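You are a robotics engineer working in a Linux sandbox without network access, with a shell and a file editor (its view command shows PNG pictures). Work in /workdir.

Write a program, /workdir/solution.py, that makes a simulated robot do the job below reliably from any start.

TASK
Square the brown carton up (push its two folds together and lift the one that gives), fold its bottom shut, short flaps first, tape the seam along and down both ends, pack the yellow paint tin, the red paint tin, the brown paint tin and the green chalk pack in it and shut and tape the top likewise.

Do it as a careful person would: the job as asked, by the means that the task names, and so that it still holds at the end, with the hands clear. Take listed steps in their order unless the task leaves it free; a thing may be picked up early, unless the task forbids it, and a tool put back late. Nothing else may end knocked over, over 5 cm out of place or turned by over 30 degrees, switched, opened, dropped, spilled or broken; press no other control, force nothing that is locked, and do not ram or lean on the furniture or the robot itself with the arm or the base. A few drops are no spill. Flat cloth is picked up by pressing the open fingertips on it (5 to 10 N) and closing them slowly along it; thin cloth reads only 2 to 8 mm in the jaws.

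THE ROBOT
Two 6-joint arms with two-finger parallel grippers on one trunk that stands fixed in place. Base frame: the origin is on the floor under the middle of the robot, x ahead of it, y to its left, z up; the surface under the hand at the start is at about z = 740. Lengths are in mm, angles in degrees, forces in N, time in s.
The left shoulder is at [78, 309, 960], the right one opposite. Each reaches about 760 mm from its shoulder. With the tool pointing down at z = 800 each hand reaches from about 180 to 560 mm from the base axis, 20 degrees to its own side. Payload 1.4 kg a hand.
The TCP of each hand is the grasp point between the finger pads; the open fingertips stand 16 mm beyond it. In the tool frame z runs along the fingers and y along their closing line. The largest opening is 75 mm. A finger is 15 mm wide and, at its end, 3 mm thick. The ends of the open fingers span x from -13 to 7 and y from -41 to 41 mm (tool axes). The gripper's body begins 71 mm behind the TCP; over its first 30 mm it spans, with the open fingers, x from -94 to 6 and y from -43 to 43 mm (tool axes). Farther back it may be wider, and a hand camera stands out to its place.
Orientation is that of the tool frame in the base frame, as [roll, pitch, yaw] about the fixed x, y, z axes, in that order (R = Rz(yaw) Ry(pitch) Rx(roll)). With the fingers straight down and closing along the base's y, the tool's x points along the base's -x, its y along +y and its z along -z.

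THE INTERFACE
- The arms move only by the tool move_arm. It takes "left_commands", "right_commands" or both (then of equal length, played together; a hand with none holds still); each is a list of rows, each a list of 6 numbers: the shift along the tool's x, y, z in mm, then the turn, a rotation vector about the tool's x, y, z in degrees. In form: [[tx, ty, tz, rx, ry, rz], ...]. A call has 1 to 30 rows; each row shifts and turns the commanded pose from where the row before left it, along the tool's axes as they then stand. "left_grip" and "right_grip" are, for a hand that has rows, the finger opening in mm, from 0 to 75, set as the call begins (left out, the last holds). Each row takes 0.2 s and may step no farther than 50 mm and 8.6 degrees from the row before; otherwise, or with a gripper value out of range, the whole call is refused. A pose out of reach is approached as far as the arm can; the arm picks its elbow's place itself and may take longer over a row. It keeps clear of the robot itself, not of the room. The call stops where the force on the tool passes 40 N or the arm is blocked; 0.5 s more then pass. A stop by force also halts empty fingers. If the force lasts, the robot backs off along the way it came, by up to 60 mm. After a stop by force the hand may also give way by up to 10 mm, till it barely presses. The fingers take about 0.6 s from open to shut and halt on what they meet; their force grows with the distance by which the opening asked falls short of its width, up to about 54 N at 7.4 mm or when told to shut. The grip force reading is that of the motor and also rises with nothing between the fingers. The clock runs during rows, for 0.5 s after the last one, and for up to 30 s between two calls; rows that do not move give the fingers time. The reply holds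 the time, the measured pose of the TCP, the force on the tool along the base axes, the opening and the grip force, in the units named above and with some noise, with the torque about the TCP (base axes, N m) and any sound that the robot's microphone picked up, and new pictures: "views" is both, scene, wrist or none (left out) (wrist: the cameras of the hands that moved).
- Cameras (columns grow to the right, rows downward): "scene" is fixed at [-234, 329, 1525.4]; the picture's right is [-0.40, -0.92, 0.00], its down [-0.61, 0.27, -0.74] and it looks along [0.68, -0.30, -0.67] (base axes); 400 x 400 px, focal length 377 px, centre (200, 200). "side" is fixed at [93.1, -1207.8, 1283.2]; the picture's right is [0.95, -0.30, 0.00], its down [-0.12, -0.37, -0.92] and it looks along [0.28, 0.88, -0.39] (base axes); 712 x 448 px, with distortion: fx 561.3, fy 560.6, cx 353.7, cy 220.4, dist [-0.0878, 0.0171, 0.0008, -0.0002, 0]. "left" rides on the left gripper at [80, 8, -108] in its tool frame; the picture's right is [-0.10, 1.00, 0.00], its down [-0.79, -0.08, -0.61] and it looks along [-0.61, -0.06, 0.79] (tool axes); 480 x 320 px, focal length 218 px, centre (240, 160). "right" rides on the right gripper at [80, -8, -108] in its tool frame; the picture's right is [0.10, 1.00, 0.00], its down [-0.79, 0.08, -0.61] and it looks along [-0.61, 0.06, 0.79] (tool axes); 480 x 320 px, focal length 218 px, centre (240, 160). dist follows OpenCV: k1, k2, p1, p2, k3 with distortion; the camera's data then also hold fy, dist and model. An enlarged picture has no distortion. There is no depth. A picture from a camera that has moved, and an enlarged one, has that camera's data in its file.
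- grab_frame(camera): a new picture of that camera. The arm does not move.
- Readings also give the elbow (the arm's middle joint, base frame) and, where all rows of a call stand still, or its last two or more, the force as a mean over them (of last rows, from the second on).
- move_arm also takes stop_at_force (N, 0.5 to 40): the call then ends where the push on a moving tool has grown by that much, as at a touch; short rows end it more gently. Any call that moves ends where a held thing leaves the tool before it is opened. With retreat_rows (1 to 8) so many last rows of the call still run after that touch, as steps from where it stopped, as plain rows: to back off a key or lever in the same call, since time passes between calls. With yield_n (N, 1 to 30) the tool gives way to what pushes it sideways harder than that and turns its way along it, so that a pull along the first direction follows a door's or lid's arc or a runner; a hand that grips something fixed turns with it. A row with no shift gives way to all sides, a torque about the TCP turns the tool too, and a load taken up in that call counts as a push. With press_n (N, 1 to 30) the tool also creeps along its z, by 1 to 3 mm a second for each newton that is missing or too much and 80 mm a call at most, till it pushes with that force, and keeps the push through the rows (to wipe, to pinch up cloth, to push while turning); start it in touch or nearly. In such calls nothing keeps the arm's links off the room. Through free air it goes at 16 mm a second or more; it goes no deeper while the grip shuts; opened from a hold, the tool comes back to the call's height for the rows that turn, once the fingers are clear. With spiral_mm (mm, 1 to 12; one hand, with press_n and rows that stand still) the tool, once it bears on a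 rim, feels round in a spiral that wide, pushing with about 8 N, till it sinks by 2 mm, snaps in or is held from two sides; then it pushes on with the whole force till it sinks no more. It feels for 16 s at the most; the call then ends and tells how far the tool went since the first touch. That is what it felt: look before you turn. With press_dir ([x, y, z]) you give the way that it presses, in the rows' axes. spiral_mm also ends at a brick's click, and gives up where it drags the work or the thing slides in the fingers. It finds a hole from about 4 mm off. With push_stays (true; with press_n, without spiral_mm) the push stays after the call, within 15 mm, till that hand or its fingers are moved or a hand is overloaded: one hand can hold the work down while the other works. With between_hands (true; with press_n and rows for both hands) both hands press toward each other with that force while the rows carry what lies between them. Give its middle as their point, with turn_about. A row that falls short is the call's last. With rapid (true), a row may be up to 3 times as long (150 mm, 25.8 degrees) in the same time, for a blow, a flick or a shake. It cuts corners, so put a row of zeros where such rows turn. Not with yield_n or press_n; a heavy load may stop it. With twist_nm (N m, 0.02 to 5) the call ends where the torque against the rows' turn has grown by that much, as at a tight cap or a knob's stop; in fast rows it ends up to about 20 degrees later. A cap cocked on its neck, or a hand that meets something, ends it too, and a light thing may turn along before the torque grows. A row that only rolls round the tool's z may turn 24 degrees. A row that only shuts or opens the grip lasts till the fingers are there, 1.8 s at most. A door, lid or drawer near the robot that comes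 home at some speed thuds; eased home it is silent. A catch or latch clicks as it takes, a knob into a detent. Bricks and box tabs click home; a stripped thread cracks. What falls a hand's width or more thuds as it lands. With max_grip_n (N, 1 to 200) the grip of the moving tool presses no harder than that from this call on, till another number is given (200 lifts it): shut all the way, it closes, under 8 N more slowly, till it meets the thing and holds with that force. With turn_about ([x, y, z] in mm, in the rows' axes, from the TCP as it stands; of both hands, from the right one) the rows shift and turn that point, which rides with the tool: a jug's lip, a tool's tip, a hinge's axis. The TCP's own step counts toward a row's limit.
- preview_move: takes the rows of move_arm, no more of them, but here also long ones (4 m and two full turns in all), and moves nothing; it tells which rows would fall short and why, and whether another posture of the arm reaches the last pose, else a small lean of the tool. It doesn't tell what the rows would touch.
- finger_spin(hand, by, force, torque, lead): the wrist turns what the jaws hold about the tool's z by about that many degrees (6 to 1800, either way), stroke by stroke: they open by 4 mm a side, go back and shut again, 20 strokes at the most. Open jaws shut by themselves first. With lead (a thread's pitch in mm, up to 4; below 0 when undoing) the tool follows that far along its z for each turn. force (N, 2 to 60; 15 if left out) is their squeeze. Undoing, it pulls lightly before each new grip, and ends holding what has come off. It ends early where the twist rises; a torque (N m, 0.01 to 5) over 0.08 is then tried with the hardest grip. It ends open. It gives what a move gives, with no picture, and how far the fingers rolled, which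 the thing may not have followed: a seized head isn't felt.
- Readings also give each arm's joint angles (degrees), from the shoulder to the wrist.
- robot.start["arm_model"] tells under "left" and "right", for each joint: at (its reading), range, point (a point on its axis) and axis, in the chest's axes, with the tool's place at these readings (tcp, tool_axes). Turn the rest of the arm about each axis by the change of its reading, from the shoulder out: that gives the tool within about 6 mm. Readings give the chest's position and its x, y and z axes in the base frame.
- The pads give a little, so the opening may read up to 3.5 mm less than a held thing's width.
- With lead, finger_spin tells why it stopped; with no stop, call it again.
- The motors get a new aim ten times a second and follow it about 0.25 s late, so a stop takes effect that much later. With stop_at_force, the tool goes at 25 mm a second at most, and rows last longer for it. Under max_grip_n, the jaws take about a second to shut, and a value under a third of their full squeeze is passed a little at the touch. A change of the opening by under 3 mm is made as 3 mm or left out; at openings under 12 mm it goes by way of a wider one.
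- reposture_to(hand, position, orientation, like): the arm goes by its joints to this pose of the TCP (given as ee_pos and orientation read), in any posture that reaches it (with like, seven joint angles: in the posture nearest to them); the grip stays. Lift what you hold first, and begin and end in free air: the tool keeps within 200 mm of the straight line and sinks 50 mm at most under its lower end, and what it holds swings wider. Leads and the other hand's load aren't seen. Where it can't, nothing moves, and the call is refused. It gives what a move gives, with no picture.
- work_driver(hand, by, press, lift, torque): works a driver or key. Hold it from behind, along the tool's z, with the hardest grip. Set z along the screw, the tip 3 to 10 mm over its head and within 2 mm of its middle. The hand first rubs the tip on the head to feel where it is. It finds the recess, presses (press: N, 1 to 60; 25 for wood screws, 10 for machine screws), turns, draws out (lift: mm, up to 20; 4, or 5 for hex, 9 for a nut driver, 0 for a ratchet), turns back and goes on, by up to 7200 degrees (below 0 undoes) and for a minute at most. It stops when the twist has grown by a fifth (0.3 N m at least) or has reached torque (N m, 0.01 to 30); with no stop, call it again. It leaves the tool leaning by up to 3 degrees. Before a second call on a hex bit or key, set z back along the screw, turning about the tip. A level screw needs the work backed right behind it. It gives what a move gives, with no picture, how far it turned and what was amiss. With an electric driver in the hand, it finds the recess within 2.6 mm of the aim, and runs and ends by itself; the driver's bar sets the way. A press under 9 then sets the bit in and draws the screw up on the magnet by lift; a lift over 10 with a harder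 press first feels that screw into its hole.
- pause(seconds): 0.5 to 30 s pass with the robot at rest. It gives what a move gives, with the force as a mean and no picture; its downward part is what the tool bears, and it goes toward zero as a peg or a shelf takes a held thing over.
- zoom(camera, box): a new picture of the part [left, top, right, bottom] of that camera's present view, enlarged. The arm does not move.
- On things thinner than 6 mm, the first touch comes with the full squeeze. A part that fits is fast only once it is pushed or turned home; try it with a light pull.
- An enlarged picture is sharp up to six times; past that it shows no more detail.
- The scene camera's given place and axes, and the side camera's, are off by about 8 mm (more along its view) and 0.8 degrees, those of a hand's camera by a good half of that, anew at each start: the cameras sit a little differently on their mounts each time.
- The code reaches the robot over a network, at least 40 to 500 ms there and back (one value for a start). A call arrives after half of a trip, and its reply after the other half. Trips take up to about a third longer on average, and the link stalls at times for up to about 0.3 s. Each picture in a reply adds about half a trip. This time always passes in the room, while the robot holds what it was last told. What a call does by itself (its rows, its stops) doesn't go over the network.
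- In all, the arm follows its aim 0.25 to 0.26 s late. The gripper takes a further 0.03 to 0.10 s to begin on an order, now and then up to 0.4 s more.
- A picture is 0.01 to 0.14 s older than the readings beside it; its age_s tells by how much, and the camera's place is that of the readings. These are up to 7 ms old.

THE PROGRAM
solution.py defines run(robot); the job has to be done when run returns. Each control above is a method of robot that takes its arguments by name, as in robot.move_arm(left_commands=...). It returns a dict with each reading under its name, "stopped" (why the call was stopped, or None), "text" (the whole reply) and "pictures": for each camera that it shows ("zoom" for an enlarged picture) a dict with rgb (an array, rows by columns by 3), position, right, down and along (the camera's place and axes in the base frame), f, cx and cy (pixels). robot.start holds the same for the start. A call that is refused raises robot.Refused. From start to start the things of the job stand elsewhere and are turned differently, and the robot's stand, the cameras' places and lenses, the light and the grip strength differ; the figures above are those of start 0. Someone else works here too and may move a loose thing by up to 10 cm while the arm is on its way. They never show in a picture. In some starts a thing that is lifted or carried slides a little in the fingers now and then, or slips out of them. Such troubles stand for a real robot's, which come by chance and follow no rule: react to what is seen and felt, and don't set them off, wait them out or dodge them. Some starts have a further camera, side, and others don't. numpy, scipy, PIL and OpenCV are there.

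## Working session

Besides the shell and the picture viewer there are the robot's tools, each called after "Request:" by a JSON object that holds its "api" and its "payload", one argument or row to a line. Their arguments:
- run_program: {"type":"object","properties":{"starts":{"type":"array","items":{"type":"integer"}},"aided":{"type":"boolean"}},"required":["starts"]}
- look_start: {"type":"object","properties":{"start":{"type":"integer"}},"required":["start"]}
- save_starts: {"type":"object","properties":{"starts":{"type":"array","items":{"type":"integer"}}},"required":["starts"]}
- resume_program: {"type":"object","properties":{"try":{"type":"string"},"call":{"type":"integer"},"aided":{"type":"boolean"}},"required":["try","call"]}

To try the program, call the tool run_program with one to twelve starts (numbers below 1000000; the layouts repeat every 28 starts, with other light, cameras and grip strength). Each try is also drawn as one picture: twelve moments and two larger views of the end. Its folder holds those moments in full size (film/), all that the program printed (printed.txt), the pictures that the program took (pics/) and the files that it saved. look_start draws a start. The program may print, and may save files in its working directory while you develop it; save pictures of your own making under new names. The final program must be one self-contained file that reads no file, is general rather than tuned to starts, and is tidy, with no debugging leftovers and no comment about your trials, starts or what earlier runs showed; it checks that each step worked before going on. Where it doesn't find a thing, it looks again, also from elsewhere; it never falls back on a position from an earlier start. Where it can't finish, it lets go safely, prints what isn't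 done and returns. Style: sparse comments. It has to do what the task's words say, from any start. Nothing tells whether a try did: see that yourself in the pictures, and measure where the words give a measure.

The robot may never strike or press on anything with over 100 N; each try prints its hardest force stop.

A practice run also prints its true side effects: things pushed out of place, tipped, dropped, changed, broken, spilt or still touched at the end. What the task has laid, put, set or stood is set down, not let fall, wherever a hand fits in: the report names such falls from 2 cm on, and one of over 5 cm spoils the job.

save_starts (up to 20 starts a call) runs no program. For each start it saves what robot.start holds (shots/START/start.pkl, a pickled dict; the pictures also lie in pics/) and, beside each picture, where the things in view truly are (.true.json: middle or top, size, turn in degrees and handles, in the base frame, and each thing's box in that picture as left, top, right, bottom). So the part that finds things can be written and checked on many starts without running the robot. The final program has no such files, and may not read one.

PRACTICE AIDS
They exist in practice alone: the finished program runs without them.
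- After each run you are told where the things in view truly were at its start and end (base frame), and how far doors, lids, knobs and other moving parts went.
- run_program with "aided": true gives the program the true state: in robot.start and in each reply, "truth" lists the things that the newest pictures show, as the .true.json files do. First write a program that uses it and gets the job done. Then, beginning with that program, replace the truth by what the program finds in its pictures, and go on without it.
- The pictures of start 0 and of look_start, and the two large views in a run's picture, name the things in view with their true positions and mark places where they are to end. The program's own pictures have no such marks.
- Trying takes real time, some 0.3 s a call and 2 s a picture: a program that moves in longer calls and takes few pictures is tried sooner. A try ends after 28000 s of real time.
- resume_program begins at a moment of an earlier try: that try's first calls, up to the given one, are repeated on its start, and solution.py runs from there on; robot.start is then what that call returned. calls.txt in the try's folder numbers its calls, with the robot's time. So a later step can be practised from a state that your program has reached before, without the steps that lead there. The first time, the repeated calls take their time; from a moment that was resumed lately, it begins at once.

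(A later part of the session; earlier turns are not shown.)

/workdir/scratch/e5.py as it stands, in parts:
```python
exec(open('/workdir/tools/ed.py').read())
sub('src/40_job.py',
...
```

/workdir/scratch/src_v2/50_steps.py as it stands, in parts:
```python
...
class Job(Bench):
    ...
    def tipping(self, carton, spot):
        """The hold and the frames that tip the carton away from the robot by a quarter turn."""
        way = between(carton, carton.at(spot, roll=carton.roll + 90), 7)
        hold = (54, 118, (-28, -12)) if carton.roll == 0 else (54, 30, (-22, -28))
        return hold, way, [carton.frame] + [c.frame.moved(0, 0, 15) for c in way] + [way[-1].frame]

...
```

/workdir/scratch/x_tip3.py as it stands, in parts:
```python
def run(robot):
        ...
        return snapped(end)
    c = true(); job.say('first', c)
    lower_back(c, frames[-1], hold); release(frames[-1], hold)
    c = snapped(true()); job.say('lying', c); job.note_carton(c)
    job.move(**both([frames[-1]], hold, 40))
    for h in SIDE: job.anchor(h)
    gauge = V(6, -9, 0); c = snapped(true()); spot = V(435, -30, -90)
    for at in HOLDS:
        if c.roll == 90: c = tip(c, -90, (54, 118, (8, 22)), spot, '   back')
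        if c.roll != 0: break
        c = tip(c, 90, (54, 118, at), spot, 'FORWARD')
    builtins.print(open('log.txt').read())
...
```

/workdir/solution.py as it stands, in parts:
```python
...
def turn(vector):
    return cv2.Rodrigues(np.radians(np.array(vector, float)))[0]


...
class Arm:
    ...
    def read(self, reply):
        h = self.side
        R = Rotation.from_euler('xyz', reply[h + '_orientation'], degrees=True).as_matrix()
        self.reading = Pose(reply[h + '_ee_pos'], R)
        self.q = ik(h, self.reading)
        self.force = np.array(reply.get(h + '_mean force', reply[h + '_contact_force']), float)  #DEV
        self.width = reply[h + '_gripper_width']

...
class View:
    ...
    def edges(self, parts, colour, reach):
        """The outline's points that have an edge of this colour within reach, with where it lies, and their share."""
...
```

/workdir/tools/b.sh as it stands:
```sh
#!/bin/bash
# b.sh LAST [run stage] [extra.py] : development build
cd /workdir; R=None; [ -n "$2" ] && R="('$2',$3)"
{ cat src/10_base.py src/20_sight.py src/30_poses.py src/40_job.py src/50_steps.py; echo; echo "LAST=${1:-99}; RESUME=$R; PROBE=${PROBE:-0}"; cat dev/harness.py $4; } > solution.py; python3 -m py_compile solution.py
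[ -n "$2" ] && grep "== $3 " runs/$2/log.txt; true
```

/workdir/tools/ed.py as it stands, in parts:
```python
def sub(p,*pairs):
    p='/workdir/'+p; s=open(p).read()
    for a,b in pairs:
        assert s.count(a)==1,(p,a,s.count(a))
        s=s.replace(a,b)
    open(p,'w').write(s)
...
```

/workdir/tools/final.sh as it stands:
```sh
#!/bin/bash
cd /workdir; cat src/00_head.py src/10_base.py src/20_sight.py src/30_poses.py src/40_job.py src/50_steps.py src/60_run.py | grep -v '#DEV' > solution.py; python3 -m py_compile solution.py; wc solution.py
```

```bash
cd /workdir && cat scratch/t42.txt
```

```text
0 170  [415. -90. -96.]   9.7 [415. -90. -96.]   9.7 [415. -90. -96.]   9.7 [430.   0. -90.]   8.3
1 230  [445.   0. -90.]  11.2 [445.   0. -90.]  11.2 [445.   0. -90.]  11.2 [445.   0. -90.]  11.2
2 240  [445.   0. -90.]  11.2 [445.   0. -90.]  11.2 [445.   0. -90.]  11.2 [445.   0. -90.]  11.2
3 385  [460.   0. -90.]   7.5 [460.   0. -90.]   7.5 [460.   0. -90.]   7.5 [460.   0. -90.]   7.5
4 230  [445.   0. -90.]  11.2 [445.   0. -90.]  11.2 [445.   0. -90.]  11.2 [445.   0. -90.]  11.2
5 220  [445.   0. -90.]  11.2 [445.   0. -90.]  11.2 [445.   0. -90.]  11.2 [445.   0. -90.]  11.2
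6 230  [445.   0. -90.]  11.2 [445.   0. -90.]  11.2 [445.   0. -90.]  11.2 [445.   0. -90.]  11.2
7 200  [445.   0. -90.]  11.2 [445.   0. -90.]  11.2 [445.   0. -90.]  11.2 [445.   0. -90.]  11.2
8 240  [445.   0. -90.]  11.2 [445.   0. -90.]  11.2 [445.   0. -90.]  11.2 [445.   0. -90.]  11.2
9 220  [445.   0. -90.]  11.2 [445.   0. -90.]  11.2 [445.   0. -90.]  11.2 [445.   0. -90.]  11.2
10 320  [445.   0. -90.]  11.2 [445.   0. -90.]  11.2 [445.   0. -90.]  11.2 [445.   0. -90.]  11.2
11 240  [445.   0. -90.]  11.2 [445.   0. -90.]  11.2 [445.   0. -90.]  11.2 [445.   0. -90.]  11.2
12 220  [445.   0. -90.]  11.2 [445.   0. -90.]  11.2 [445.   0. -90.]  11.2 [445.   0. -90.]  11.2
13 190  [445.   0. -90.]  11.2 [445.   0. -90.]  11.2 [445.   0. -90.]  11.2 [445.   0. -90.]  11.2
14 310  [445.   0. -90.]  11.2 [445.   0. -90.]  11.2 [445.   0. -90.]  11.2 [445.   0. -90.]  11.2
15 320  [445.   0. -90.]  11.2 [445.   0. -90.]  11.2 [445.   0. -90.]  11.2 [445.   0. -90.]  11.2
16 330  [445.   0. -90.]  11.2 [445.   0. -90.]  11.2 [445.   0. -90.]  11.2 [445.   0. -90.]  11.2
17 175  [445.   0. -90.]  11.2 [445.   0. -90.]  11.2 [445.   0. -90.]  11.2 [445.   0. -90.]  11.2
18 200  [445.   0. -90.]  11.2 [445.   0. -90.]  11.2 [445.   0. -90.]  11.2 [445.   0. -90.]  11.2
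19 330  [445.   0. -90.]  11.2 [445.   0. -90.]  11.2 [445.   0. -90.]  11.2 [445.   0. -90.]  11.2
20 215  [445.   0. -90.]  11.2 [445.   0. -90.]  11.2 [445.   0. -90.]  11.2 [445.   0. -90.]  11.2
21 335  [445.   0. -90.]  11.2 [445.   0. -90.]  11.2 [445.   0. -90.]  11.2 [445.   0. -90.]  11.2
22 250  [445.   0. -90.]  11.2 [445.   0. -90.]  11.2 [445.   0. -90.]  11.2 [445.   0. -90.]  11.2
23 300  [445.   0. -90.]  11.2 [445.   0. -90.]  11.2 [445.   0. -90.]  11.2 [445.   0. -90.]  11.2
24 290  [445.   0. -90.]  11.2 [445.   0. -90.]  11.2 [445.   0. -90.]  11.2 [445.   0. -90.]  11.2
25 235  [445.   0. -90.]  11.2 [445.   0. -90.]  11.2 [445.   0. -90.]  11.2 [445.   0. -90.]  11.2
26 235  [445.   0. -90.]  11.2 [445.   0. -90.]  11.2 [445.   0. -90.]  11.2 [445.   0. -90.]  11.2
27 285  [445.   0. -90.]  11.2 [445.   0. -90.]  11.2 [445.   0. -90.]  11.2 [445.   0. -90.]  11.2
```

```bash
cd /workdir && sed -i 's/(54, 118, (8, 22))/(54, 118, (-10, 22))/' scratch/x_tip3.py && tools/b.sh 99 "" "" scratch/x_tip3.py
```

```text
(no output)
```

Request:
{"api": "resume_program", "payload": {
  "try": "124_start131",
  "call": 626,
  "aided": true
}}

```text
start 131: the program ran to its end; ended at 1474 s after 151 calls; force stops 0; side effects: none; picture: runs/130_start131/film.png
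truly, at the start (base frame, mm): yellow paint tin middle [579.0, 183.0, 759.0], turned 48.0 degrees; brown carton inside top [455.0, -48.0, 813.0], turned -88.0 degrees; red paint tin middle [663.0, 174.0, 759.0], turned -99.0 degrees; brown paint tin middle [476.0, 119.0, 759.0], turned 180.0 degrees; green chalk pack middle [417.0, 236.0, 753.0], turned -93.0 degrees; brown carton front bottom flap middle [413.0, -50.0, 742.0], turned to 0.0 degrees (shut 90.0, open 0.0); brown carton left bottom flap middle [415.0, -20.0, 748.0], turned to 0.0 degrees (shut 90.0, open 0.0); brown carton back bottom flap middle [419.0, -190.0, 751.0], turned to 0.0 degrees (shut 90.0, open 0.0); brown carton right bottom flap middle [424.0, -220.0, 744.0], turned to -0.0 degrees (shut 90.0, open 0.0); brown carton left wall middle [498.0, -16.0, 748.0], turned to 2.0 degrees (shut 90.0, open 0.0); brown carton back wall middle [505.0, -186.0, 751.0], turned to 178.0 degrees (shut 90.0, open 0.0); brown carton right wall middle [506.0, -216.0, 744.0], turned to 2.0 degrees (shut 90.0, open 0.0); brown carton left top flap middle [580.0, -13.0, 748.0], turned to 0.0 degrees (shut 90.0, open 0.0); brown carton front top flap middle [585.0, -43.0, 742.0], turned to 0.0 degrees (shut 90.0, open 0.0); brown carton back top flap middle [591.0, -182.0, 751.0], turned to 0.0 degrees (shut 90.0, open 0.0); brown carton right top flap middle [589.0, -213.0, 744.0], turned to -0.0 degrees (shut 90.0, open 0.0)
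truly, at the end (base frame, mm): brown carton middle [425.0, -19.0, 885.0], turned -87.0 degrees; yellow paint tin middle [444.0, 368.0, 759.0], turned 61.0 degrees; red paint tin middle [390.0, 288.0, 759.0], turned -57.0 degrees; brown paint tin middle [405.0, 447.0, 759.0], turned -156.0 degrees; green chalk pack middle [506.0, 449.0, 753.0], turned -55.0 degrees; brown carton right wall middle [430.0, -124.0, 813.0], turned to 87.2 degrees (shut 90.0, open 0.0); brown carton left wall middle [420.0, 79.0, 813.0], turned to 87.2 degrees (shut 90.0, open 0.0); brown carton right bottom flap middle [475.0, -87.0, 812.0], turned to 89.6 degrees (shut 90.0, open 0.0); brown carton right top flap middle [347.0, -128.0, 814.0], turned to -0.0 degrees (shut 90.0, open 0.0); brown carton left top flap middle [338.0, 75.0, 813.0], turned to 0.0 degrees (shut 90.0, open 0.0); brown carton front bottom flap middle [475.0, -17.0, 850.0], turned to 89.7 degrees (shut 90.0, open 0.0); brown carton back bottom flap middle [476.0, -23.0, 777.0], turned to 89.1 degrees (shut 90.0, open 0.0); brown carton front top flap middle [338.0, -24.0, 885.0], turned to -0.2 degrees (shut 90.0, open 0.0); brown carton back wall middle [425.0, -26.0, 742.0], turned to 92.8 degrees (shut 90.0, open 0.0); brown carton back top flap middle [339.0, -30.0, 743.0], turned to 1.2 degrees (shut 90.0, open 0.0); carton leaflet middle [830.0, -78.0, 873.0], turned -89.0 degrees
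truly, parts that move: brown carton front bottom flap turns from 90 (shut) to 0 (open) degrees: 0 at the start, 0 to 90.1 on the way, 89.7 at the end; brown carton left bottom flap turns from 90 (shut) to 0 (open) degrees: 0 at the start, 0 to 0 on the way, 0 at the end; brown carton back bottom flap turns from 90 (shut) to 0 (open) degrees: 0 at the start, 0 to 90.1 on the way, 89.1 at the end; brown carton right bottom flap turns from 90 (shut) to 0 (open) degrees: -0 at the start, -0 to 89.8 on the way, 89.6 at the end; brown carton left wall turns from 90 (shut) to 0 (open) degrees: 2 at the start, 2 to 87.3 on the way, 87.2 at the end; brown carton back wall turns from 90 (shut) to 0 (open) degrees: 178 at the start, 92.7 to 178 on the way, 92.8 at the end; brown carton right wall turns from 90 (shut) to 0 (open) degrees: 2 at the start, 2 to 87.3 on the way, 87.2 at the end; brown carton left top flap turns from 90 (shut) to 0 (open) degrees: 0 at the start, 0 to 0 on the way, 0 at the end
627 first [402 -28 -90.0 r118 s87 U90,90,90,90 L0,1,0,0]
629   dragged [357 -28 -89.4 r85 s87 U90,90,90,90 L0,1,0,0]
633 lying [416 -26 -87.7 r90 s87 U90,90,90,90 L0,1,0,0]
635 ANCHOR left False [1.2 0.5 3.9] [-0.7 -0.1  0.7]
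636 ANCHOR right False [-1.   2.7  1.6] [ 0.6  0.3 -0.1]
647    back (54 118 (-10 22)) held 4.00 lag [-4.1 -3.1 -1.4] end [428 -32 -86.9 r0 s87 U90,90,90,90 L0,1,0,0] real 45
654    above 89
659 FORWARD (54 118 (-36 0)) held 89.70 lag [-1.1  2.   3.6] end [430 -30 -88.0 r90 s87 U90,90,90,90 L0,1,0,0] real 71
669    back (54 118 (-10 22)) held 5.20 lag [-4.6 -2.8  0.4] end [424 -32 -85.8 r0 s87 U90,90,90,90 L0,1,0,0] real 90
675    above 90
680 FORWARD (54 118 (-36 -6)) held 89.70 lag [-0.5  2.7  4.6] end [434 -29 -88.0 r90 s87 U90,90,90,90 L0,1,0,0] real 114
692    back (54 118 (-10 22)) held -2.00 lag [-4.4 -2.5 -3.5] end [426 -32 -86.4 r0 s87 U90,90,90,90 L0,1,0,0] real 140
700    above 84
705 FORWARD (54 118 (-36 7)) held 90.50 lag [0.4 2.4 3.4] end [430 -30 -87.5 r90 s87 U90,90,90,90 L0,1,0,0] real 165
716    back (54 118 (-10 22)) held 1.20 lag [-4.  -3.2 -3.1] end [428 -32 -86.9 r0 s87 U90,90,90,90 L0,1,0,0] real 193
724    above 90
729 FORWARD (54 118 (-28 -12)) held 89.70 lag [-2.   3.5  5.4] end [432 -28 -87.5 r90 s87 U90,90,90,90 L0,1,0,0] real 213
740    back (54 118 (-10 22)) held 2.80 lag [-3.9 -3.  -2.7] end [426 -32 -88.0 r0 s87 U90,90,90,90 L0,1,0,0] real 239
748    above 99
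753 FORWARD (54 118 (-30 -6)) held 90.50 lag [0.1 0.4 3.8] end [432 -31 -86.9 r91 s87 U90,90,90,90 L0,1,0,0] real 266
764    back (54 118 (-10 22)) held -4.80 lag [-2.2 -4.7 -0.1] end [429 -32 -87.2 r0 s87 U90,90,90,90 L0,1,0,0] real 289
772    above 86
777 FORWARD (54 118 (-42 12)) held 90.10 lag [-1.2  1.2  4.6] end [431 -32 -87.2 r90 s87 U90,90,90,90 L0,1,0,0] real 319
```

```bash
cd /workdir && python3 - <<'E'
exec(open('tools/ed.py').read())
sub('src/50_steps.py',('''        """The hold and the frames that tip the carton away from the robot by a quarter turn."""''',
'''        """The hold and the frames that tip the carton away from the robot by a quarter turn.

        It swings between the fingertips, so it is held where it will hang well off the balance on any of its edges.
        """'''),('(54, 118, (-28, -12))','(54, 118, (-36, 0))'))
E
tools/final.sh; awk 'length>120' solution.py; diff scratch/final_v2.py solution.py; python3 - <<'E'
from PIL import Image,ImageDraw
import glob
W=Image.new('RGB',(1600,1200))
k=0
for s in range(124,136):
    if s==131: continue
    f=sorted(glob.glob(f'/workdir/runs/124_start{s}/film/*.png'))[-1]
    im=Image.open(f).convert('RGB'); w=im.size[0]; im=im.crop((int(w*.12),int(w*.15),int(w*.82),int(w*.85))).resize((400,400),Image.LANCZOS); ImageDraw.Draw(im).text((5,5),str(s),fill=(255,0,0)); W.paste(im,(k%4*400,k//4*400)); k+=1
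W.save('/workdir/scratch/ends124.png')
W=Image.new('RGB',(1920,1440)); k=0
for s in range(124,136):
    if s==131: continue
    fs=sorted(glob.glob(f'/workdir/runs/124_start{s}/pics/*.png'),key=lambda f:int(f.split('/')[-1].split('_')[0]))
    i=max(i for i,f in enumerate(fs) if 'left' in f)
    for f in (fs[i],fs[i+2]):
        im=Image.open(f).convert('RGB').crop((60,0,420,240)); ImageDraw.Draw(im).text((5,5),f'{s} '+f.split('/')[-1],fill=(255,0,0)); W.paste(im,(k%4*360,k//4*240)); k+=1
W.crop((0,0,1440,1440)).save('/workdir/scratch/ends124b.png')
E
```

```text
 2035 11871 96194 solution.py
1920c1920,1923
<         """The hold and the frames that tip the carton away from the robot by a quarter turn."""
---
>         """The hold and the frames that tip the carton away from the robot by a quarter turn.
> 
>         It swings between the fingertips, so it is held where it will hang well off the balance on any of its edges.
>         """
1922c1925
<         hold = (54, 118, (-28, -12)) if carton.roll == 0 else (54, 30, (-22, -28))
---
>         hold = (54, 118, (-36, 0)) if carton.roll == 0 else (54, 30, (-22, -28))
```

View /workdir/scratch/ends124.png

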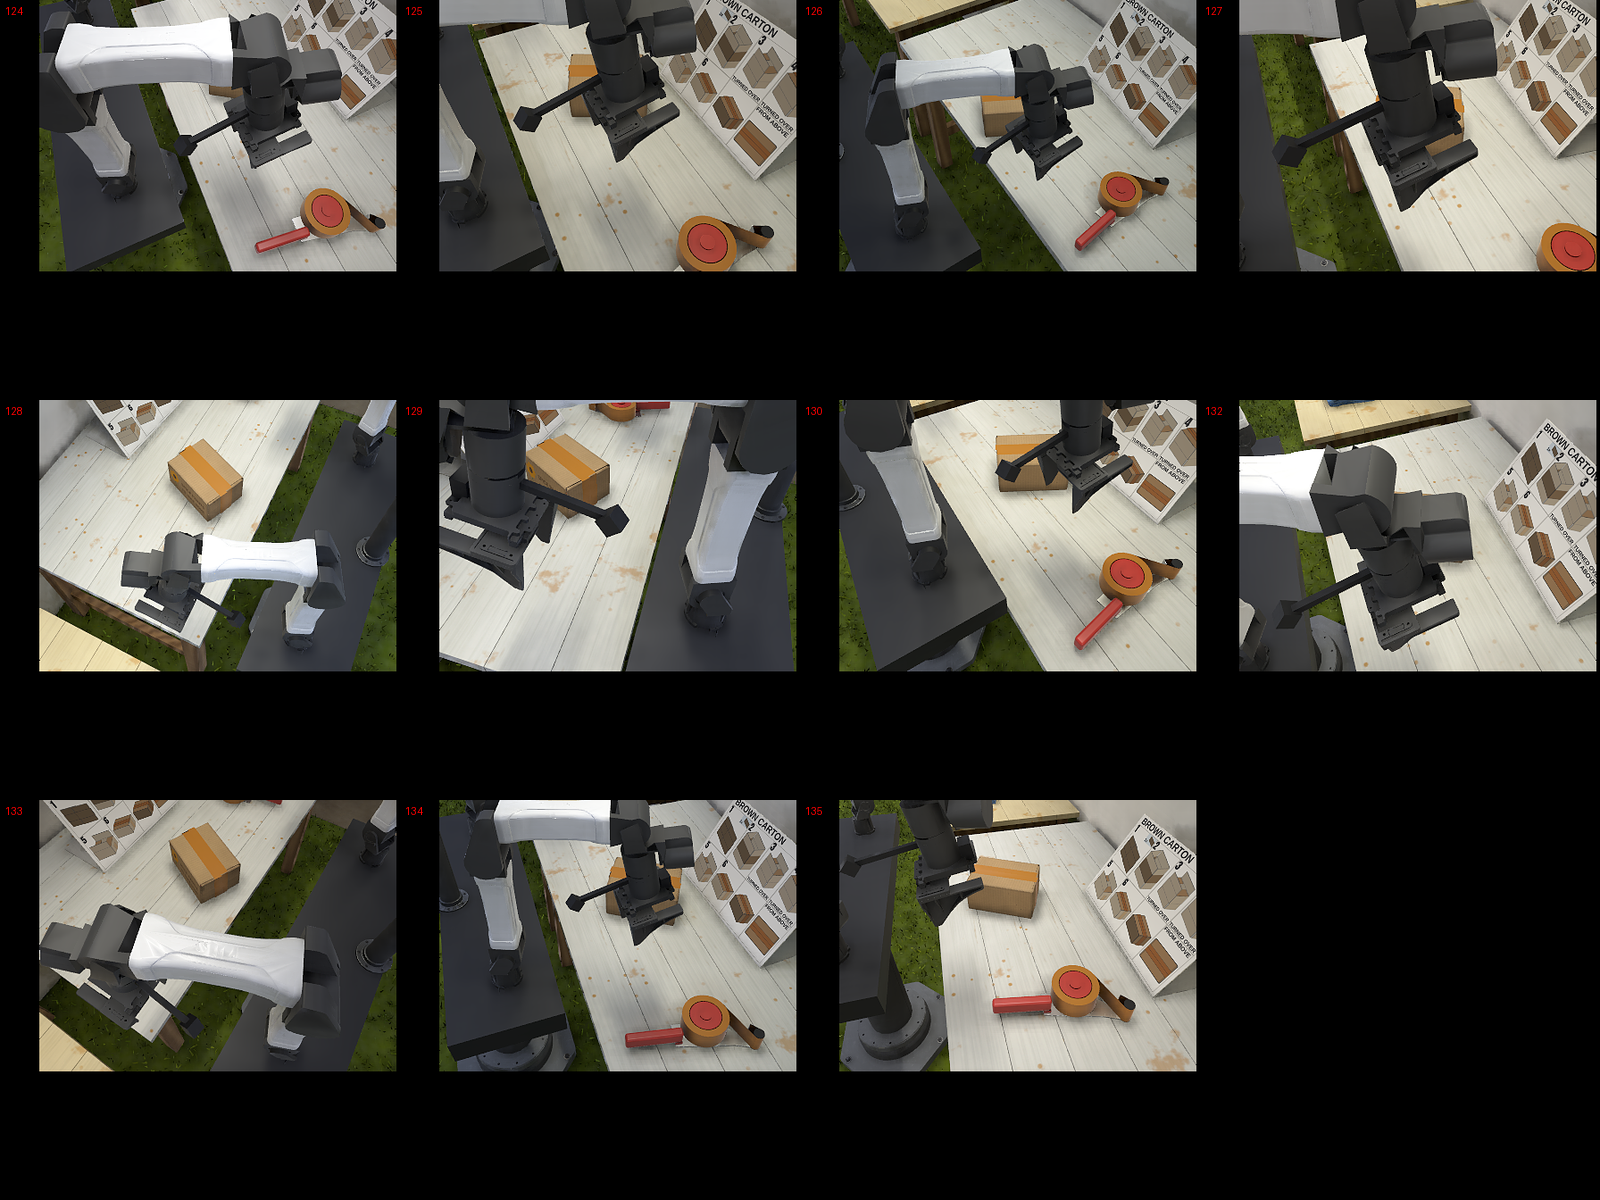

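View /workdir/scratch/ends124b.png

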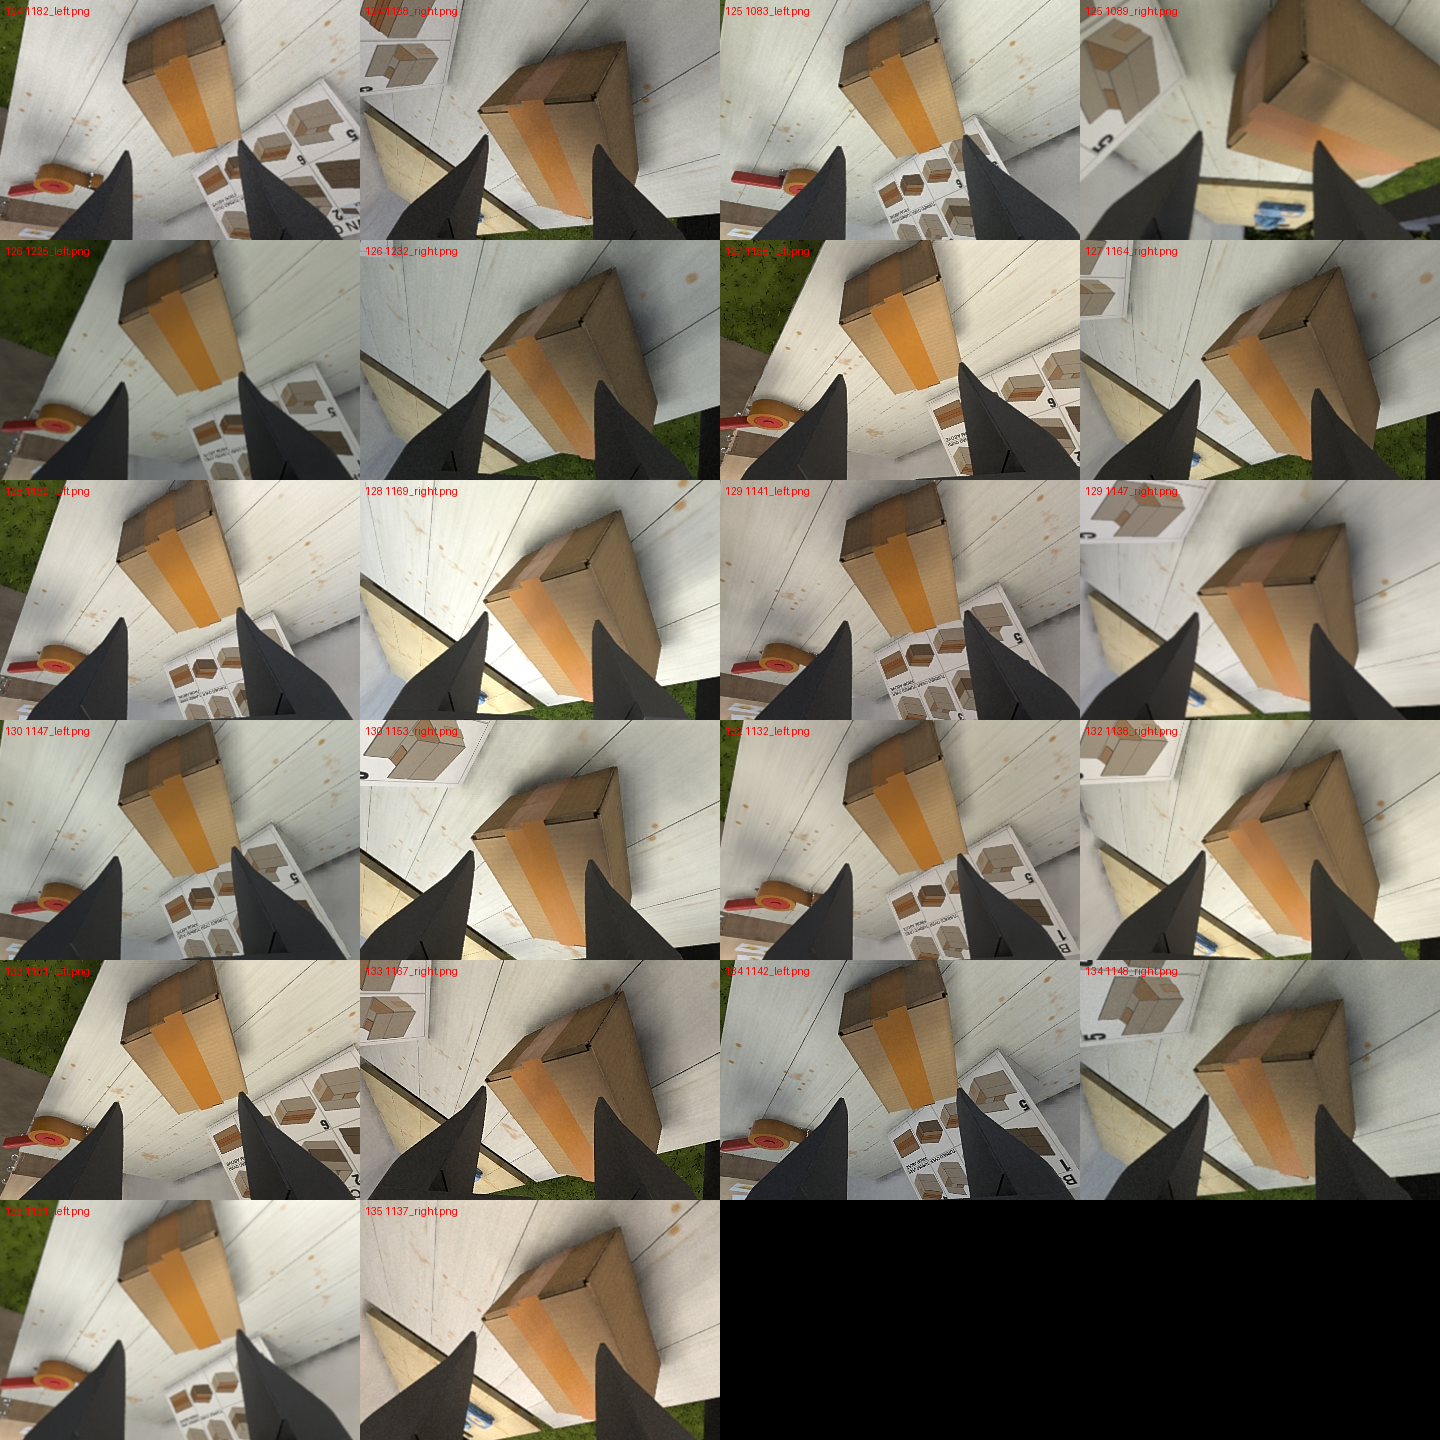

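```bash
cd /workdir && python3 scratch/unused.py && cp solution.py scratch/final_v3.py && rm -rf scratch/src_v3 && cp -r src scratch/src_v3
```

```text
unused globals []
unused methods []
unread attrs set()
self attrs never set {'upper', 'shear', 'yaw', 'y', 'lower', 'x'}
```

Request:
{"api": "run_program", "payload": {
  "starts": [136,137,138,139,140,141,142,143,144,145,146,147],
  "aided": false
}}

```text
start 136: the program ran to its end; ended at 2011 s after 1115 calls; force stops 0; side effects: none; picture: runs/131_start136/film.png
truly, at the start (base frame, mm): brown carton middle [410.0, -172.0, 742.0], turned -63.0 degrees; yellow paint tin middle [373.0, 165.0, 759.0], turned 62.0 degrees; brown carton inside top [371.0, -192.0, 813.0], turned -63.0 degrees; red paint tin middle [485.0, 96.0, 759.0], turned -162.0 degrees; brown paint tin middle [391.0, 65.0, 759.0], turned 37.0 degrees; green chalk pack middle [667.0, 80.0, 753.0], turned 6.0 degrees; brown carton left bottom flap middle [323.0, -182.0, 748.0], turned to 0.0 degrees (shut 90.0, open 0.0); brown carton left wall middle [397.0, -145.0, 748.0], turned to 2.0 degrees (shut 90.0, open 0.0); brown carton front bottom flap middle [334.0, -211.0, 742.0], turned to 0.0 degrees (shut 90.0, open 0.0); brown carton left top flap middle [470.0, -107.0, 748.0], turned to 0.0 degrees (shut 90.0, open 0.0); brown carton front top flap middle [487.0, -132.0, 742.0], turned to 0.0 degrees (shut 90.0, open 0.0); brown carton back bottom flap middle [397.0, -335.0, 751.0], turned to 0.0 degrees (shut 90.0, open 0.0); brown carton back wall middle [474.0, -296.0, 751.0], turned to 178.0 degrees (shut 90.0, open 0.0); brown carton right bottom flap middle [414.0, -361.0, 744.0], turned to -0.0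 degrees (shut 90.0, open 0.0); brown carton right wall middle [488.0, -323.0, 744.0], turned to 2.0 degrees (shut 90.0, open 0.0); brown carton back top flap middle [551.0, -257.0, 751.0], turned to 0.0 degrees (shut 90.0, open 0.0)
truly, at the end (base frame, mm): brown carton middle [525.0, 5.0, 792.0], turned -31.0 degrees; yellow paint tin middle [507.0, -108.0, 766.0], turned 105.0 degrees; brown carton inside top [488.0, -57.0, 748.0], turned -31.0 degrees; red paint tin middle [478.0, -5.0, 766.0], turned 136.0 degrees; brown paint tin middle [545.0, -46.0, 766.0], turned -27.0 degrees; green chalk pack middle [444.0, -65.0, 760.0], turned 60.0 degrees; brown carton back wall middle [456.0, -121.0, 792.0], turned to 92.8 degrees (shut 90.0, open 0.0); brown carton back top flap middle [474.0, -91.0, 843.0], turned to 90.1 degrees (shut 90.0, open 0.0); red tape gun middle [514.0, -593.0, 769.0], turned -15.0 degrees; brown carton right top flap middle [546.0, -94.0, 839.0], turned to 90.0 degrees (shut 90.0, open 0.0); brown carton left top flap middle [435.0, -23.0, 839.0], turned to 90.0 degrees (shut 90.0, open 0.0)
truly, parts that move: brown carton left bottom flap turns from 90 (shut) to 0 (open) degrees: 0 at the start, 0 to 135.7 on the way, 89.7 at the end; brown carton left wall turns from 90 (shut) to 0 (open) degrees: 2 at the start, 2 to 135 on the way, 87.2 at the end; brown carton front bottom flap turns from 90 (shut) to 0 (open) degrees: 0 at the start, -1.5 to 90.3 on the way, 90 at the end; brown carton left top flap turns from 90 (shut) to 0 (open) degrees: 0 at the start, 0 to 137.8 on the way, 90 at the end; brown carton front top flap turns from 90 (shut) to 0 (open) degrees: 0 at the start, -0.6 to 90.3 on the way, 90.3 at the end; brown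 carton back bottom flap turns from 90 (shut) to 0 (open) degrees: 0 at the start, -18.6 to 90.3 on the way, 90 at the end; brown carton back wall turns from 90 (shut) to 0 (open) degrees: 178 at the start, 45 to 178 on the way, 92.8 at the end; brown carton right bottom flap turns from 90 (shut) to 0 (open) degrees: -0 at the start, -0 to 133.5 on the way, 89.7 at the end
The carton is packed and taped shut.

start 137: the program ran to its end; ended at 2114 s after 1030 calls; force stops 0; side effects: none; picture: runs/131_start137/film.png
truly, at the start (base frame, mm): brown carton middle [446.0, -42.0, 742.0], turned -90.0 degrees; yellow paint tin middle [543.0, 288.0, 759.0], turned -73.0 degrees; brown carton inside top [402.0, -42.0, 813.0], turned -90.0 degrees; red paint tin middle [284.0, 329.0, 759.0], turned -76.0 degrees; brown paint tin middle [351.0, 206.0, 759.0], turned -119.0 degrees; green chalk pack middle [421.0, 353.0, 753.0], turned -150.0 degrees; brown carton left bottom flap middle [364.0, -12.0, 748.0], turned to 0.0 degrees (shut 90.0, open 0.0); brown carton front bottom flap middle [360.0, -42.0, 742.0], turned to 0.0 degrees (shut 90.0, open 0.0); brown carton back bottom flap middle [360.0, -182.0, 751.0], turned to 0.0 degrees (shut 90.0, open 0.0); brown carton left wall middle [446.0, -11.0, 748.0], turned to 2.0 degrees (shut 90.0, open 0.0); brown carton right bottom flap middle [364.0, -212.0, 744.0], turned to -0.0 degrees (shut 90.0, open 0.0); brown carton back wall middle [447.0, -181.0, 751.0], turned to 178.0 degrees (shut 90.0, open 0.0); brown carton right wall middle [447.0, -212.0, 744.0], turned to 2.0 degrees (shut 90.0, open 0.0); brown carton left top flap middle [529.0, -11.0, 748.0], turned to 0.0 degrees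 (shut 90.0, open 0.0); brown carton front top flap middle [533.0, -41.0, 742.0], turned to 0.0 degrees (shut 90.0, open 0.0); brown carton back top flap middle [533.0, -181.0, 751.0], turned to 0.0 degrees (shut 90.0, open 0.0)
truly, at the end (base frame, mm): brown carton middle [486.0, 0.0, 792.0], turned -34.0 degrees; yellow paint tin middle [459.0, -117.0, 766.0], turned -45.0 degrees; brown carton inside top [446.0, -60.0, 748.0], turned -34.0 degrees; red paint tin middle [438.0, -7.0, 766.0], turned 160.0 degrees; brown paint tin middle [505.0, -48.0, 766.0], turned 134.0 degrees; green chalk pack middle [401.0, -68.0, 760.0], turned -124.0 degrees; red tape gun middle [429.0, -394.0, 769.0], turned 17.0 degrees; brown carton back wall middle [411.0, -123.0, 792.0], turned to 92.6 degrees (shut 90.0, open 0.0); brown carton back top flap middle [431.0, -93.0, 843.0], turned to 90.1 degrees (shut 90.0, open 0.0); brown carton right top flap middle [503.0, -99.0, 839.0], turned to 89.9 degrees (shut 90.0, open 0.0); brown carton left top flap middle [395.0, -23.0, 839.0], turned to 89.9 degrees (shut 90.0, open 0.0); brown carton right wall middle [533.0, -118.0, 792.0], turned to 87.4 degrees (shut 90.0, open 0.0)
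truly, parts that move: brown carton left bottom flap turns from 90 (shut) to 0 (open) degrees: 0 at the start, 0 to 152.3 on the way, 89.7 at the end; brown carton front bottom flap turns from 90 (shut) to 0 (open) degrees: 0 at the start, -0.7 to 90.3 on the way, 90 at the end; brown carton back bottom flap turns from 90 (shut) to 0 (open) degrees: 0 at the start, -19.5 to 90.3 on the way, 90 at the end; brown carton left wall turns from 90 (shut) to 0 (open) degrees: 2 at the start, 2 to 135 on the way, 87.4 at the end; brown carton right bottom flap turns from 90 (shut) to 0 (open) degrees: -0 at the start, -0 to 134.3 on the way, 89.7 at the end; brown carton back wall turns from 90 (shut) to 0 (open) degrees: 178 at the start, 45 to 178 on the way, 92.6 at the end; brown carton right wall turns from 90 (shut) to 0 (open) degrees: 2 at the start, 2 to 135 on the way, 87.4 at the end; brown carton left top flap turns from 90 (shut) to 0 (open) degrees: 0 at the start, 0 to 137.9 on the way, 89.9 at the end
The carton is packed and taped shut.

start 138: the program ran to its end; ended at 2205 s after 1074 calls; force stops 0; side effects: none; picture: runs/131_start138/film.png
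truly, at the start (base frame, mm): brown carton middle [402.0, -84.0, 742.0], turned -96.0 degrees; yellow paint tin middle [597.0, 287.0, 759.0], turned 5.0 degrees; brown carton inside top [357.0, -79.0, 813.0], turned -96.0 degrees; red paint tin middle [446.0, 190.0, 759.0], turned 86.0 degrees; brown paint tin middle [513.0, 114.0, 759.0], turned -83.0 degrees; green chalk pack middle [359.0, 308.0, 753.0], turned 71.0 degrees; brown carton left bottom flap middle [323.0, -45.0, 748.0], turned to 0.0 degrees (shut 90.0, open 0.0); brown carton front bottom flap middle [316.0, -75.0, 742.0], turned to 0.0 degrees (shut 90.0, open 0.0); brown carton left wall middle [405.0, -54.0, 748.0], turned to 2.0 degrees (shut 90.0, open 0.0); brown carton back bottom flap middle [301.0, -214.0, 751.0], turned to 0.0 degrees (shut 90.0, open 0.0); brown carton right bottom flap middle [302.0, -244.0, 744.0], turned to -0.0 degrees (shut 90.0, open 0.0); brown carton back wall middle [387.0, -223.0, 751.0], turned to 178.0 degrees (shut 90.0, open 0.0); brown carton left top flap middle [487.0, -62.0, 748.0], turned to 0.0 degrees (shut 90.0, open 0.0); brown carton front top flap middle [488.0, -93.0, 742.0], turned to 0.0 degrees (shut 90.0, open 0.0); brown carton right wall middle [384.0, -253.0, 744.0], turned to 2.0 degrees (shut 90.0, open 0.0); brown carton back top flap middle [473.0, -232.0, 751.0], turned to 0.0 degrees (shut 90.0, open 0.0)
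truly, at the end (base frame, mm): brown carton middle [502.0, -3.0, 792.0], turned -34.0 degrees; yellow paint tin middle [480.0, -117.0, 766.0], turned 53.0 degrees; brown carton inside top [462.0, -63.0, 748.0], turned -34.0 degrees; red paint tin middle [457.0, -10.0, 766.0], turned 20.0 degrees; brown paint tin middle [523.0, -53.0, 766.0], turned 177.0 degrees; green chalk pack middle [419.0, -72.0, 760.0], turned -124.0 degrees; red tape gun middle [491.0, -459.0, 769.0], turned 3.0 degrees; brown carton back wall middle [428.0, -126.0, 792.0], turned to 92.8 degrees (shut 90.0, open 0.0); brown carton back top flap middle [448.0, -96.0, 843.0], turned to 90.1 degrees (shut 90.0, open 0.0); brown carton right top flap middle [519.0, -102.0, 839.0], turned to 90.0 degrees (shut 90.0, open 0.0); brown carton left top flap middle [411.0, -26.0, 839.0], turned to 90.0 degrees (shut 90.0, open 0.0); brown carton right wall middle [550.0, -121.0, 792.0], turned to 87.2 degrees (shut 90.0, open 0.0); brown carton back bottom flap middle [448.0, -96.0, 742.0], turned to 90.0 degrees (shut 90.0, open 0.0)
truly, parts that move: brown carton left bottom flap turns from 90 (shut) to 0 (open) degrees: 0 at the start, 0 to 137.3 on the way, 89.7 at the end; brown carton front bottom flap turns from 90 (shut) to 0 (open) degrees: 0 at the start, -0.5 to 90.4 on the way, 90 at the end; brown carton left wall turns from 90 (shut) to 0 (open) degrees: 2 at the start, 2 to 135 on the way, 87.2 at the end; brown carton back bottom flap turns from 90 (shut) to 0 (open) degrees: 0 at the start, -18.2 to 90.3 on the way, 90 at the end; brown carton right bottom flap turns from 90 (shut) to 0 (open) degrees: -0 at the start, -0 to 138.5 on the way, 89.7 at the end; brown carton back wall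 turns from 90 (shut) to 0 (open) degrees: 178 at the start, 45 to 178 on the way, 92.8 at the end; brown carton left top flap turns from 90 (shut) to 0 (open) degrees: 0 at the start, 0 to 137.8 on the way, 90 at the end; brown carton front top flap turns from 90 (shut) to 0 (open) degrees: 0 at the start, -0.2 to 90.3 on the way, 90.3 at the end
The carton is packed and taped shut.

start 139: the program ran to its end; ended at 2443 s after 1153 calls; force stops 0; side effects: none; picture: runs/131_start139/film.png
truly, at the start (base frame, mm): brown carton middle [452.0, -174.0, 742.0], turned -66.0 degrees; yellow paint tin middle [460.0, 284.0, 759.0], turned -92.0 degrees; brown carton inside top [411.0, -193.0, 813.0], turned -66.0 degrees; red paint tin middle [390.0, -5.0, 759.0], turned -99.0 degrees; brown paint tin middle [444.0, 182.0, 759.0], turned -39.0 degrees; green chalk pack middle [536.0, 22.0, 753.0], turned -137.0 degrees; brown carton left bottom flap middle [365.0, -181.0, 748.0], turned to 0.0 degrees (shut 90.0, open 0.0); brown carton front bottom flap middle [373.0, -210.0, 742.0], turned to 0.0 degrees (shut 90.0, open 0.0); brown carton left wall middle [440.0, -147.0, 748.0], turned to 2.0 degrees (shut 90.0, open 0.0); brown carton left top flap middle [515.0, -113.0, 748.0], turned to 0.0 degrees (shut 90.0, open 0.0); brown carton back bottom flap middle [430.0, -337.0, 751.0], turned to 0.0 degrees (shut 90.0, open 0.0); brown carton front top flap middle [531.0, -139.0, 742.0], turned to 0.0 degrees (shut 90.0, open 0.0); brown carton back wall middle [509.0, -302.0, 751.0], turned to 178.0 degrees (shut 90.0, open 0.0); brown carton right bottom flap middle [446.0, -363.0, 744.0], turned to -0.0 degrees (shut 90.0, open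 0.0); brown carton right wall middle [522.0, -330.0, 744.0], turned to 2.0 degrees (shut 90.0, open 0.0); brown carton back top flap middle [588.0, -267.0, 751.0], turned to 0.0 degrees (shut 90.0, open 0.0)
truly, at the end (base frame, mm): brown carton middle [503.0, 9.0, 792.0], turned -36.0 degrees; yellow paint tin middle [483.0, -113.0, 767.0], turned -55.0 degrees; brown carton inside top [462.0, -49.0, 748.0], turned -36.0 degrees; red paint tin middle [463.0, -3.0, 766.0], turned -137.0 degrees; brown paint tin middle [525.0, -39.0, 766.0], turned -144.0 degrees; green chalk pack middle [424.0, -60.0, 760.0], turned -125.0 degrees; brown carton back top flap middle [439.0, -92.0, 871.0], turned to 40.3 degrees (shut 90.0, open 0.0); brown carton back wall middle [425.0, -111.0, 793.0], turned to 92.7 degrees (shut 90.0, open 0.0); brown carton right top flap middle [517.0, -91.0, 840.0], turned to 88.4 degrees (shut 90.0, open 0.0)
truly, parts that move: brown carton left bottom flap turns from 90 (shut) to 0 (open) degrees: 0 at the start, 0 to 136.6 on the way, 89.7 at the end; brown carton front bottom flap turns from 90 (shut) to 0 (open) degrees: 0 at the start, -0.7 to 90.3 on the way, 89.9 at the end; brown carton left wall turns from 90 (shut) to 0 (open) degrees: 2 at the start, 2 to 135 on the way, 87.3 at the end; brown carton left top flap turns from 90 (shut) to 0 (open) degrees: 0 at the start, 0 to 137.8 on the way, 88.4 at the end; brown carton back bottom flap turns from 90 (shut) to 0 (open) degrees: 0 at the start, -19.5 to 90.3 on the way, 89.9 at the end; brown carton front top flap turns from 90 (shut) to 0 (open) degrees: 0 at the start, -1.3 to 80.5 on the way, 40.1 at the end; brown carton back wall turns from 90 (shut) to 0 (open) degrees: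 178 at the start, 45 to 178 on the way, 92.7 at the end; brown carton right bottom flap turns from 90 (shut) to 0 (open) degrees: -0 at the start, -0 to 136 on the way, 89.7 at the end
Stopped: the tape gun is not to be seen. Not done: tape the top; put the tape gun back.

start 140: the program ran to its end; ended at 2354 s after 1310 calls; force stops 0; side effects: none; picture: runs/131_start140/film.png
truly, at the start (base frame, mm): brown carton middle [391.0, -208.0, 742.0], turned -110.0 degrees; yellow paint tin middle [368.0, 18.0, 759.0], turned 62.0 degrees; brown carton inside top [350.0, -192.0, 813.0], turned -110.0 degrees; red paint tin middle [369.0, 192.0, 759.0], turned 145.0 degrees; brown paint tin middle [469.0, 87.0, 759.0], turned 75.0 degrees; green chalk pack middle [279.0, 107.0, 753.0], turned -117.0 degrees; brown carton left wall middle [402.0, -180.0, 748.0], turned to 2.0 degrees (shut 90.0, open 0.0); brown carton back wall middle [343.0, -339.0, 751.0], turned to 178.0 degrees (shut 90.0, open 0.0); brown carton front bottom flap middle [311.0, -178.0, 742.0], turned to 0.0 degrees (shut 90.0, open 0.0); brown carton left bottom flap middle [325.0, -151.0, 748.0], turned to 0.0 degrees (shut 90.0, open 0.0); brown carton back bottom flap middle [262.0, -309.0, 751.0], turned to 0.0 degrees (shut 90.0, open 0.0); brown carton right wall middle [332.0, -367.0, 744.0], turned to 2.0 degrees (shut 90.0, open 0.0); brown carton front top flap middle [472.0, -238.0, 742.0], turned to 0.0 degrees (shut 90.0, open 0.0); brown carton left top flap middle [479.0, -209.0, 748.0], turned to 0.0 degrees (shut 90.0, open 0.0); brown carton back top flap middle [423.0, -369.0, 751.0], turned to 0.0 degrees (shut 90.0, open 0.0); brown carton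 right bottom flap middle [255.0, -338.0, 744.0], turned to -0.0 degrees (shut 90.0, open 0.0)
truly, at the end (base frame, mm): brown carton middle [456.0, 183.0, 792.0], turned -17.0 degrees; yellow paint tin middle [465.0, 62.0, 766.0], turned 123.0 degrees; red paint tin middle [423.0, 161.0, 766.0], turned 98.0 degrees; brown paint tin middle [490.0, 141.0, 766.0], turned -15.0 degrees; green chalk pack middle [399.0, 94.0, 760.0], turned 74.0 degrees; brown carton left top flap middle [375.0, 134.0, 839.0], turned to 90.0 degrees (shut 90.0, open 0.0); brown carton front top flap middle [446.0, 149.0, 843.0], turned to 90.3 degrees (shut 90.0, open 0.0); brown carton left wall middle [341.0, 143.0, 792.0], turned to 87.2 degrees (shut 90.0, open 0.0); red tape gun middle [453.0, -589.0, 769.0], turned -12.0 degrees; brown carton back top flap middle [431.0, 78.0, 843.0], turned to 90.0 degrees (shut 90.0, open 0.0); brown carton left bottom flap middle [375.0, 134.0, 745.0], turned to 89.7 degrees (shut 90.0, open 0.0); brown carton right top flap middle [501.0, 93.0, 839.0], turned to 90.0 degrees (shut 90.0, open 0.0); carton leaflet middle [664.0, -283.0, 873.0], turned -75.0 degrees; brown carton back wall middle [421.0, 44.0, 792.0], turned to 92.8 degrees (shut 90.0, open 0.0)
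truly, parts that move: brown carton left wall turns from 90 (shut) to 0 (open) degrees: 2 at the start, 2 to 135.1 on the way, 87.2 at the end; brown carton back wall turns from 90 (shut) to 0 (open) degrees: 178 at the start, 45 to 178 on the way, 92.8 at the end; brown carton front bottom flap turns from 90 (shut) to 0 (open) degrees: 0 at the start, -0.8 to 90.3 on the way, 90 at the end; brown carton left bottom flap turns from 90 (shut) to 0 (open) degrees: 0 at the start, 0 to 149.2 on the way, 89.7 at the end; brown carton back bottom flap turns from 90 (shut) to 0 (open) degrees: 0 at the start, -17.6 to 90.3 on the way, 90 at the end; brown carton right wall turns from 90 (shut) to 0 (open) degrees: 2 at the start, 2 to 135.1 on the way, 87.2 at the end; brown carton front top flap turns from 90 (shut) to 0 (open) degrees: 0 at the start, 0 to 90.3 on the way, 90.3 at the end; brown carton left top flap turns from 90 (shut) to 0 (open) degrees: 0 at the start, 0 to 155.7 on the way, 90 at the end
The carton is packed and taped shut.

start 141: the program ran to its end; ended at 2313 s after 1099 calls; force stops 0; side effects: none; picture: runs/131_start141/film.png
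truly, at the start (base frame, mm): brown carton middle [385.0, -263.0, 742.0], turned -16.0 degrees; yellow paint tin middle [330.0, 47.0, 759.0], turned -167.0 degrees; brown carton inside top [373.0, -306.0, 813.0], turned -16.0 degrees; red paint tin middle [389.0, -61.0, 759.0], turned 134.0 degrees; brown paint tin middle [468.0, 123.0, 759.0], turned 118.0 degrees; green chalk pack middle [378.0, 167.0, 753.0], turned 123.0 degrees; brown carton left wall middle [356.0, -255.0, 748.0], turned to 2.0 degrees (shut 90.0, open 0.0); brown carton left bottom flap middle [333.0, -334.0, 748.0], turned to 0.0 degrees (shut 90.0, open 0.0); brown carton front bottom flap middle [361.0, -346.0, 742.0], turned to 0.0 degrees (shut 90.0, open 0.0); brown carton left top flap middle [380.0, -175.0, 748.0], turned to 0.0 degrees (shut 90.0, open 0.0); brown carton front top flap middle [410.0, -180.0, 742.0], turned to 0.0 degrees (shut 90.0, open 0.0); brown carton back wall middle [519.0, -303.0, 751.0], turned to 178.0 degrees (shut 90.0, open 0.0); brown carton back bottom flap middle [495.0, -385.0, 751.0], turned to 0.0 degrees (shut 90.0, open 0.0); brown carton back top flap middle [544.0, -220.0, 751.0], turned to 0.0 degrees (shut 90.0, open 0.0); brown carton right bottom flap middle [525.0, -390.0, 744.0], turned to -0.0 degrees (shut 90.0, open 0.0); red tape gun middle [479.0, -561.0, 769.0], turned -12.0 degrees
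truly, at the end (base frame, mm): brown carton middle [528.0, 10.0, 792.0], turned -27.0 degrees; yellow paint tin middle [515.0, -110.0, 766.0], turned -19.0 degrees; brown carton inside top [496.0, -54.0, 748.0], turned -27.0 degrees; red paint tin middle [483.0, -1.0, 766.0], turned 119.0 degrees; brown paint tin middle [554.0, -40.0, 766.0], turned 45.0 degrees; green chalk pack middle [452.0, -68.0, 760.0], turned -117.0 degrees; red tape gun middle [480.0, -559.0, 769.0], turned -12.0 degrees; brown carton back wall middle [469.0, -121.0, 792.0], turned to 92.8 degrees (shut 90.0, open 0.0); brown carton back top flap middle [485.0, -89.0, 843.0], turned to 90.0 degrees (shut 90.0, open 0.0); brown carton left top flap middle [440.0, -24.0, 839.0], turned to 90.0 degrees (shut 90.0, open 0.0)
truly, parts that move: brown carton left wall turns from 90 (shut) to 0 (open) degrees: 2 at the start, 2 to 135 on the way, 87.2 at the end; brown carton left bottom flap turns from 90 (shut) to 0 (open) degrees: 0 at the start, 0 to 149 on the way, 89.7 at the end; brown carton front bottom flap turns from 90 (shut) to 0 (open) degrees: 0 at the start, -1.4 to 90.3 on the way, 90 at the end; brown carton left top flap turns from 90 (shut) to 0 (open) degrees: 0 at the start, 0 to 137.8 on the way, 90 at the end; brown carton front top flap turns from 90 (shut) to 0 (open) degrees: 0 at the start, -0.9 to 90.3 on the way, 90.3 at the end; brown carton back wall turns from 90 (shut) to 0 (open) degrees: 178 at the start, 45 to 178 on the way, 92.8 at the end; brown carton back bottom flap turns from 90 (shut) to 0 (open) degrees: 0 at the start, -20 to 90.3 on the way, 90 at the end; brown carton back top flap turns from 90 (shut) to 0 (open) degrees: 0 at the start, -1.1 to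 90.3 on the way, 90 at the end
The carton is packed and taped shut.

start 142: the program ran to its end; ended at 2004 s after 1084 calls; force stops 0; side effects: none; picture: runs/131_start142/film.png
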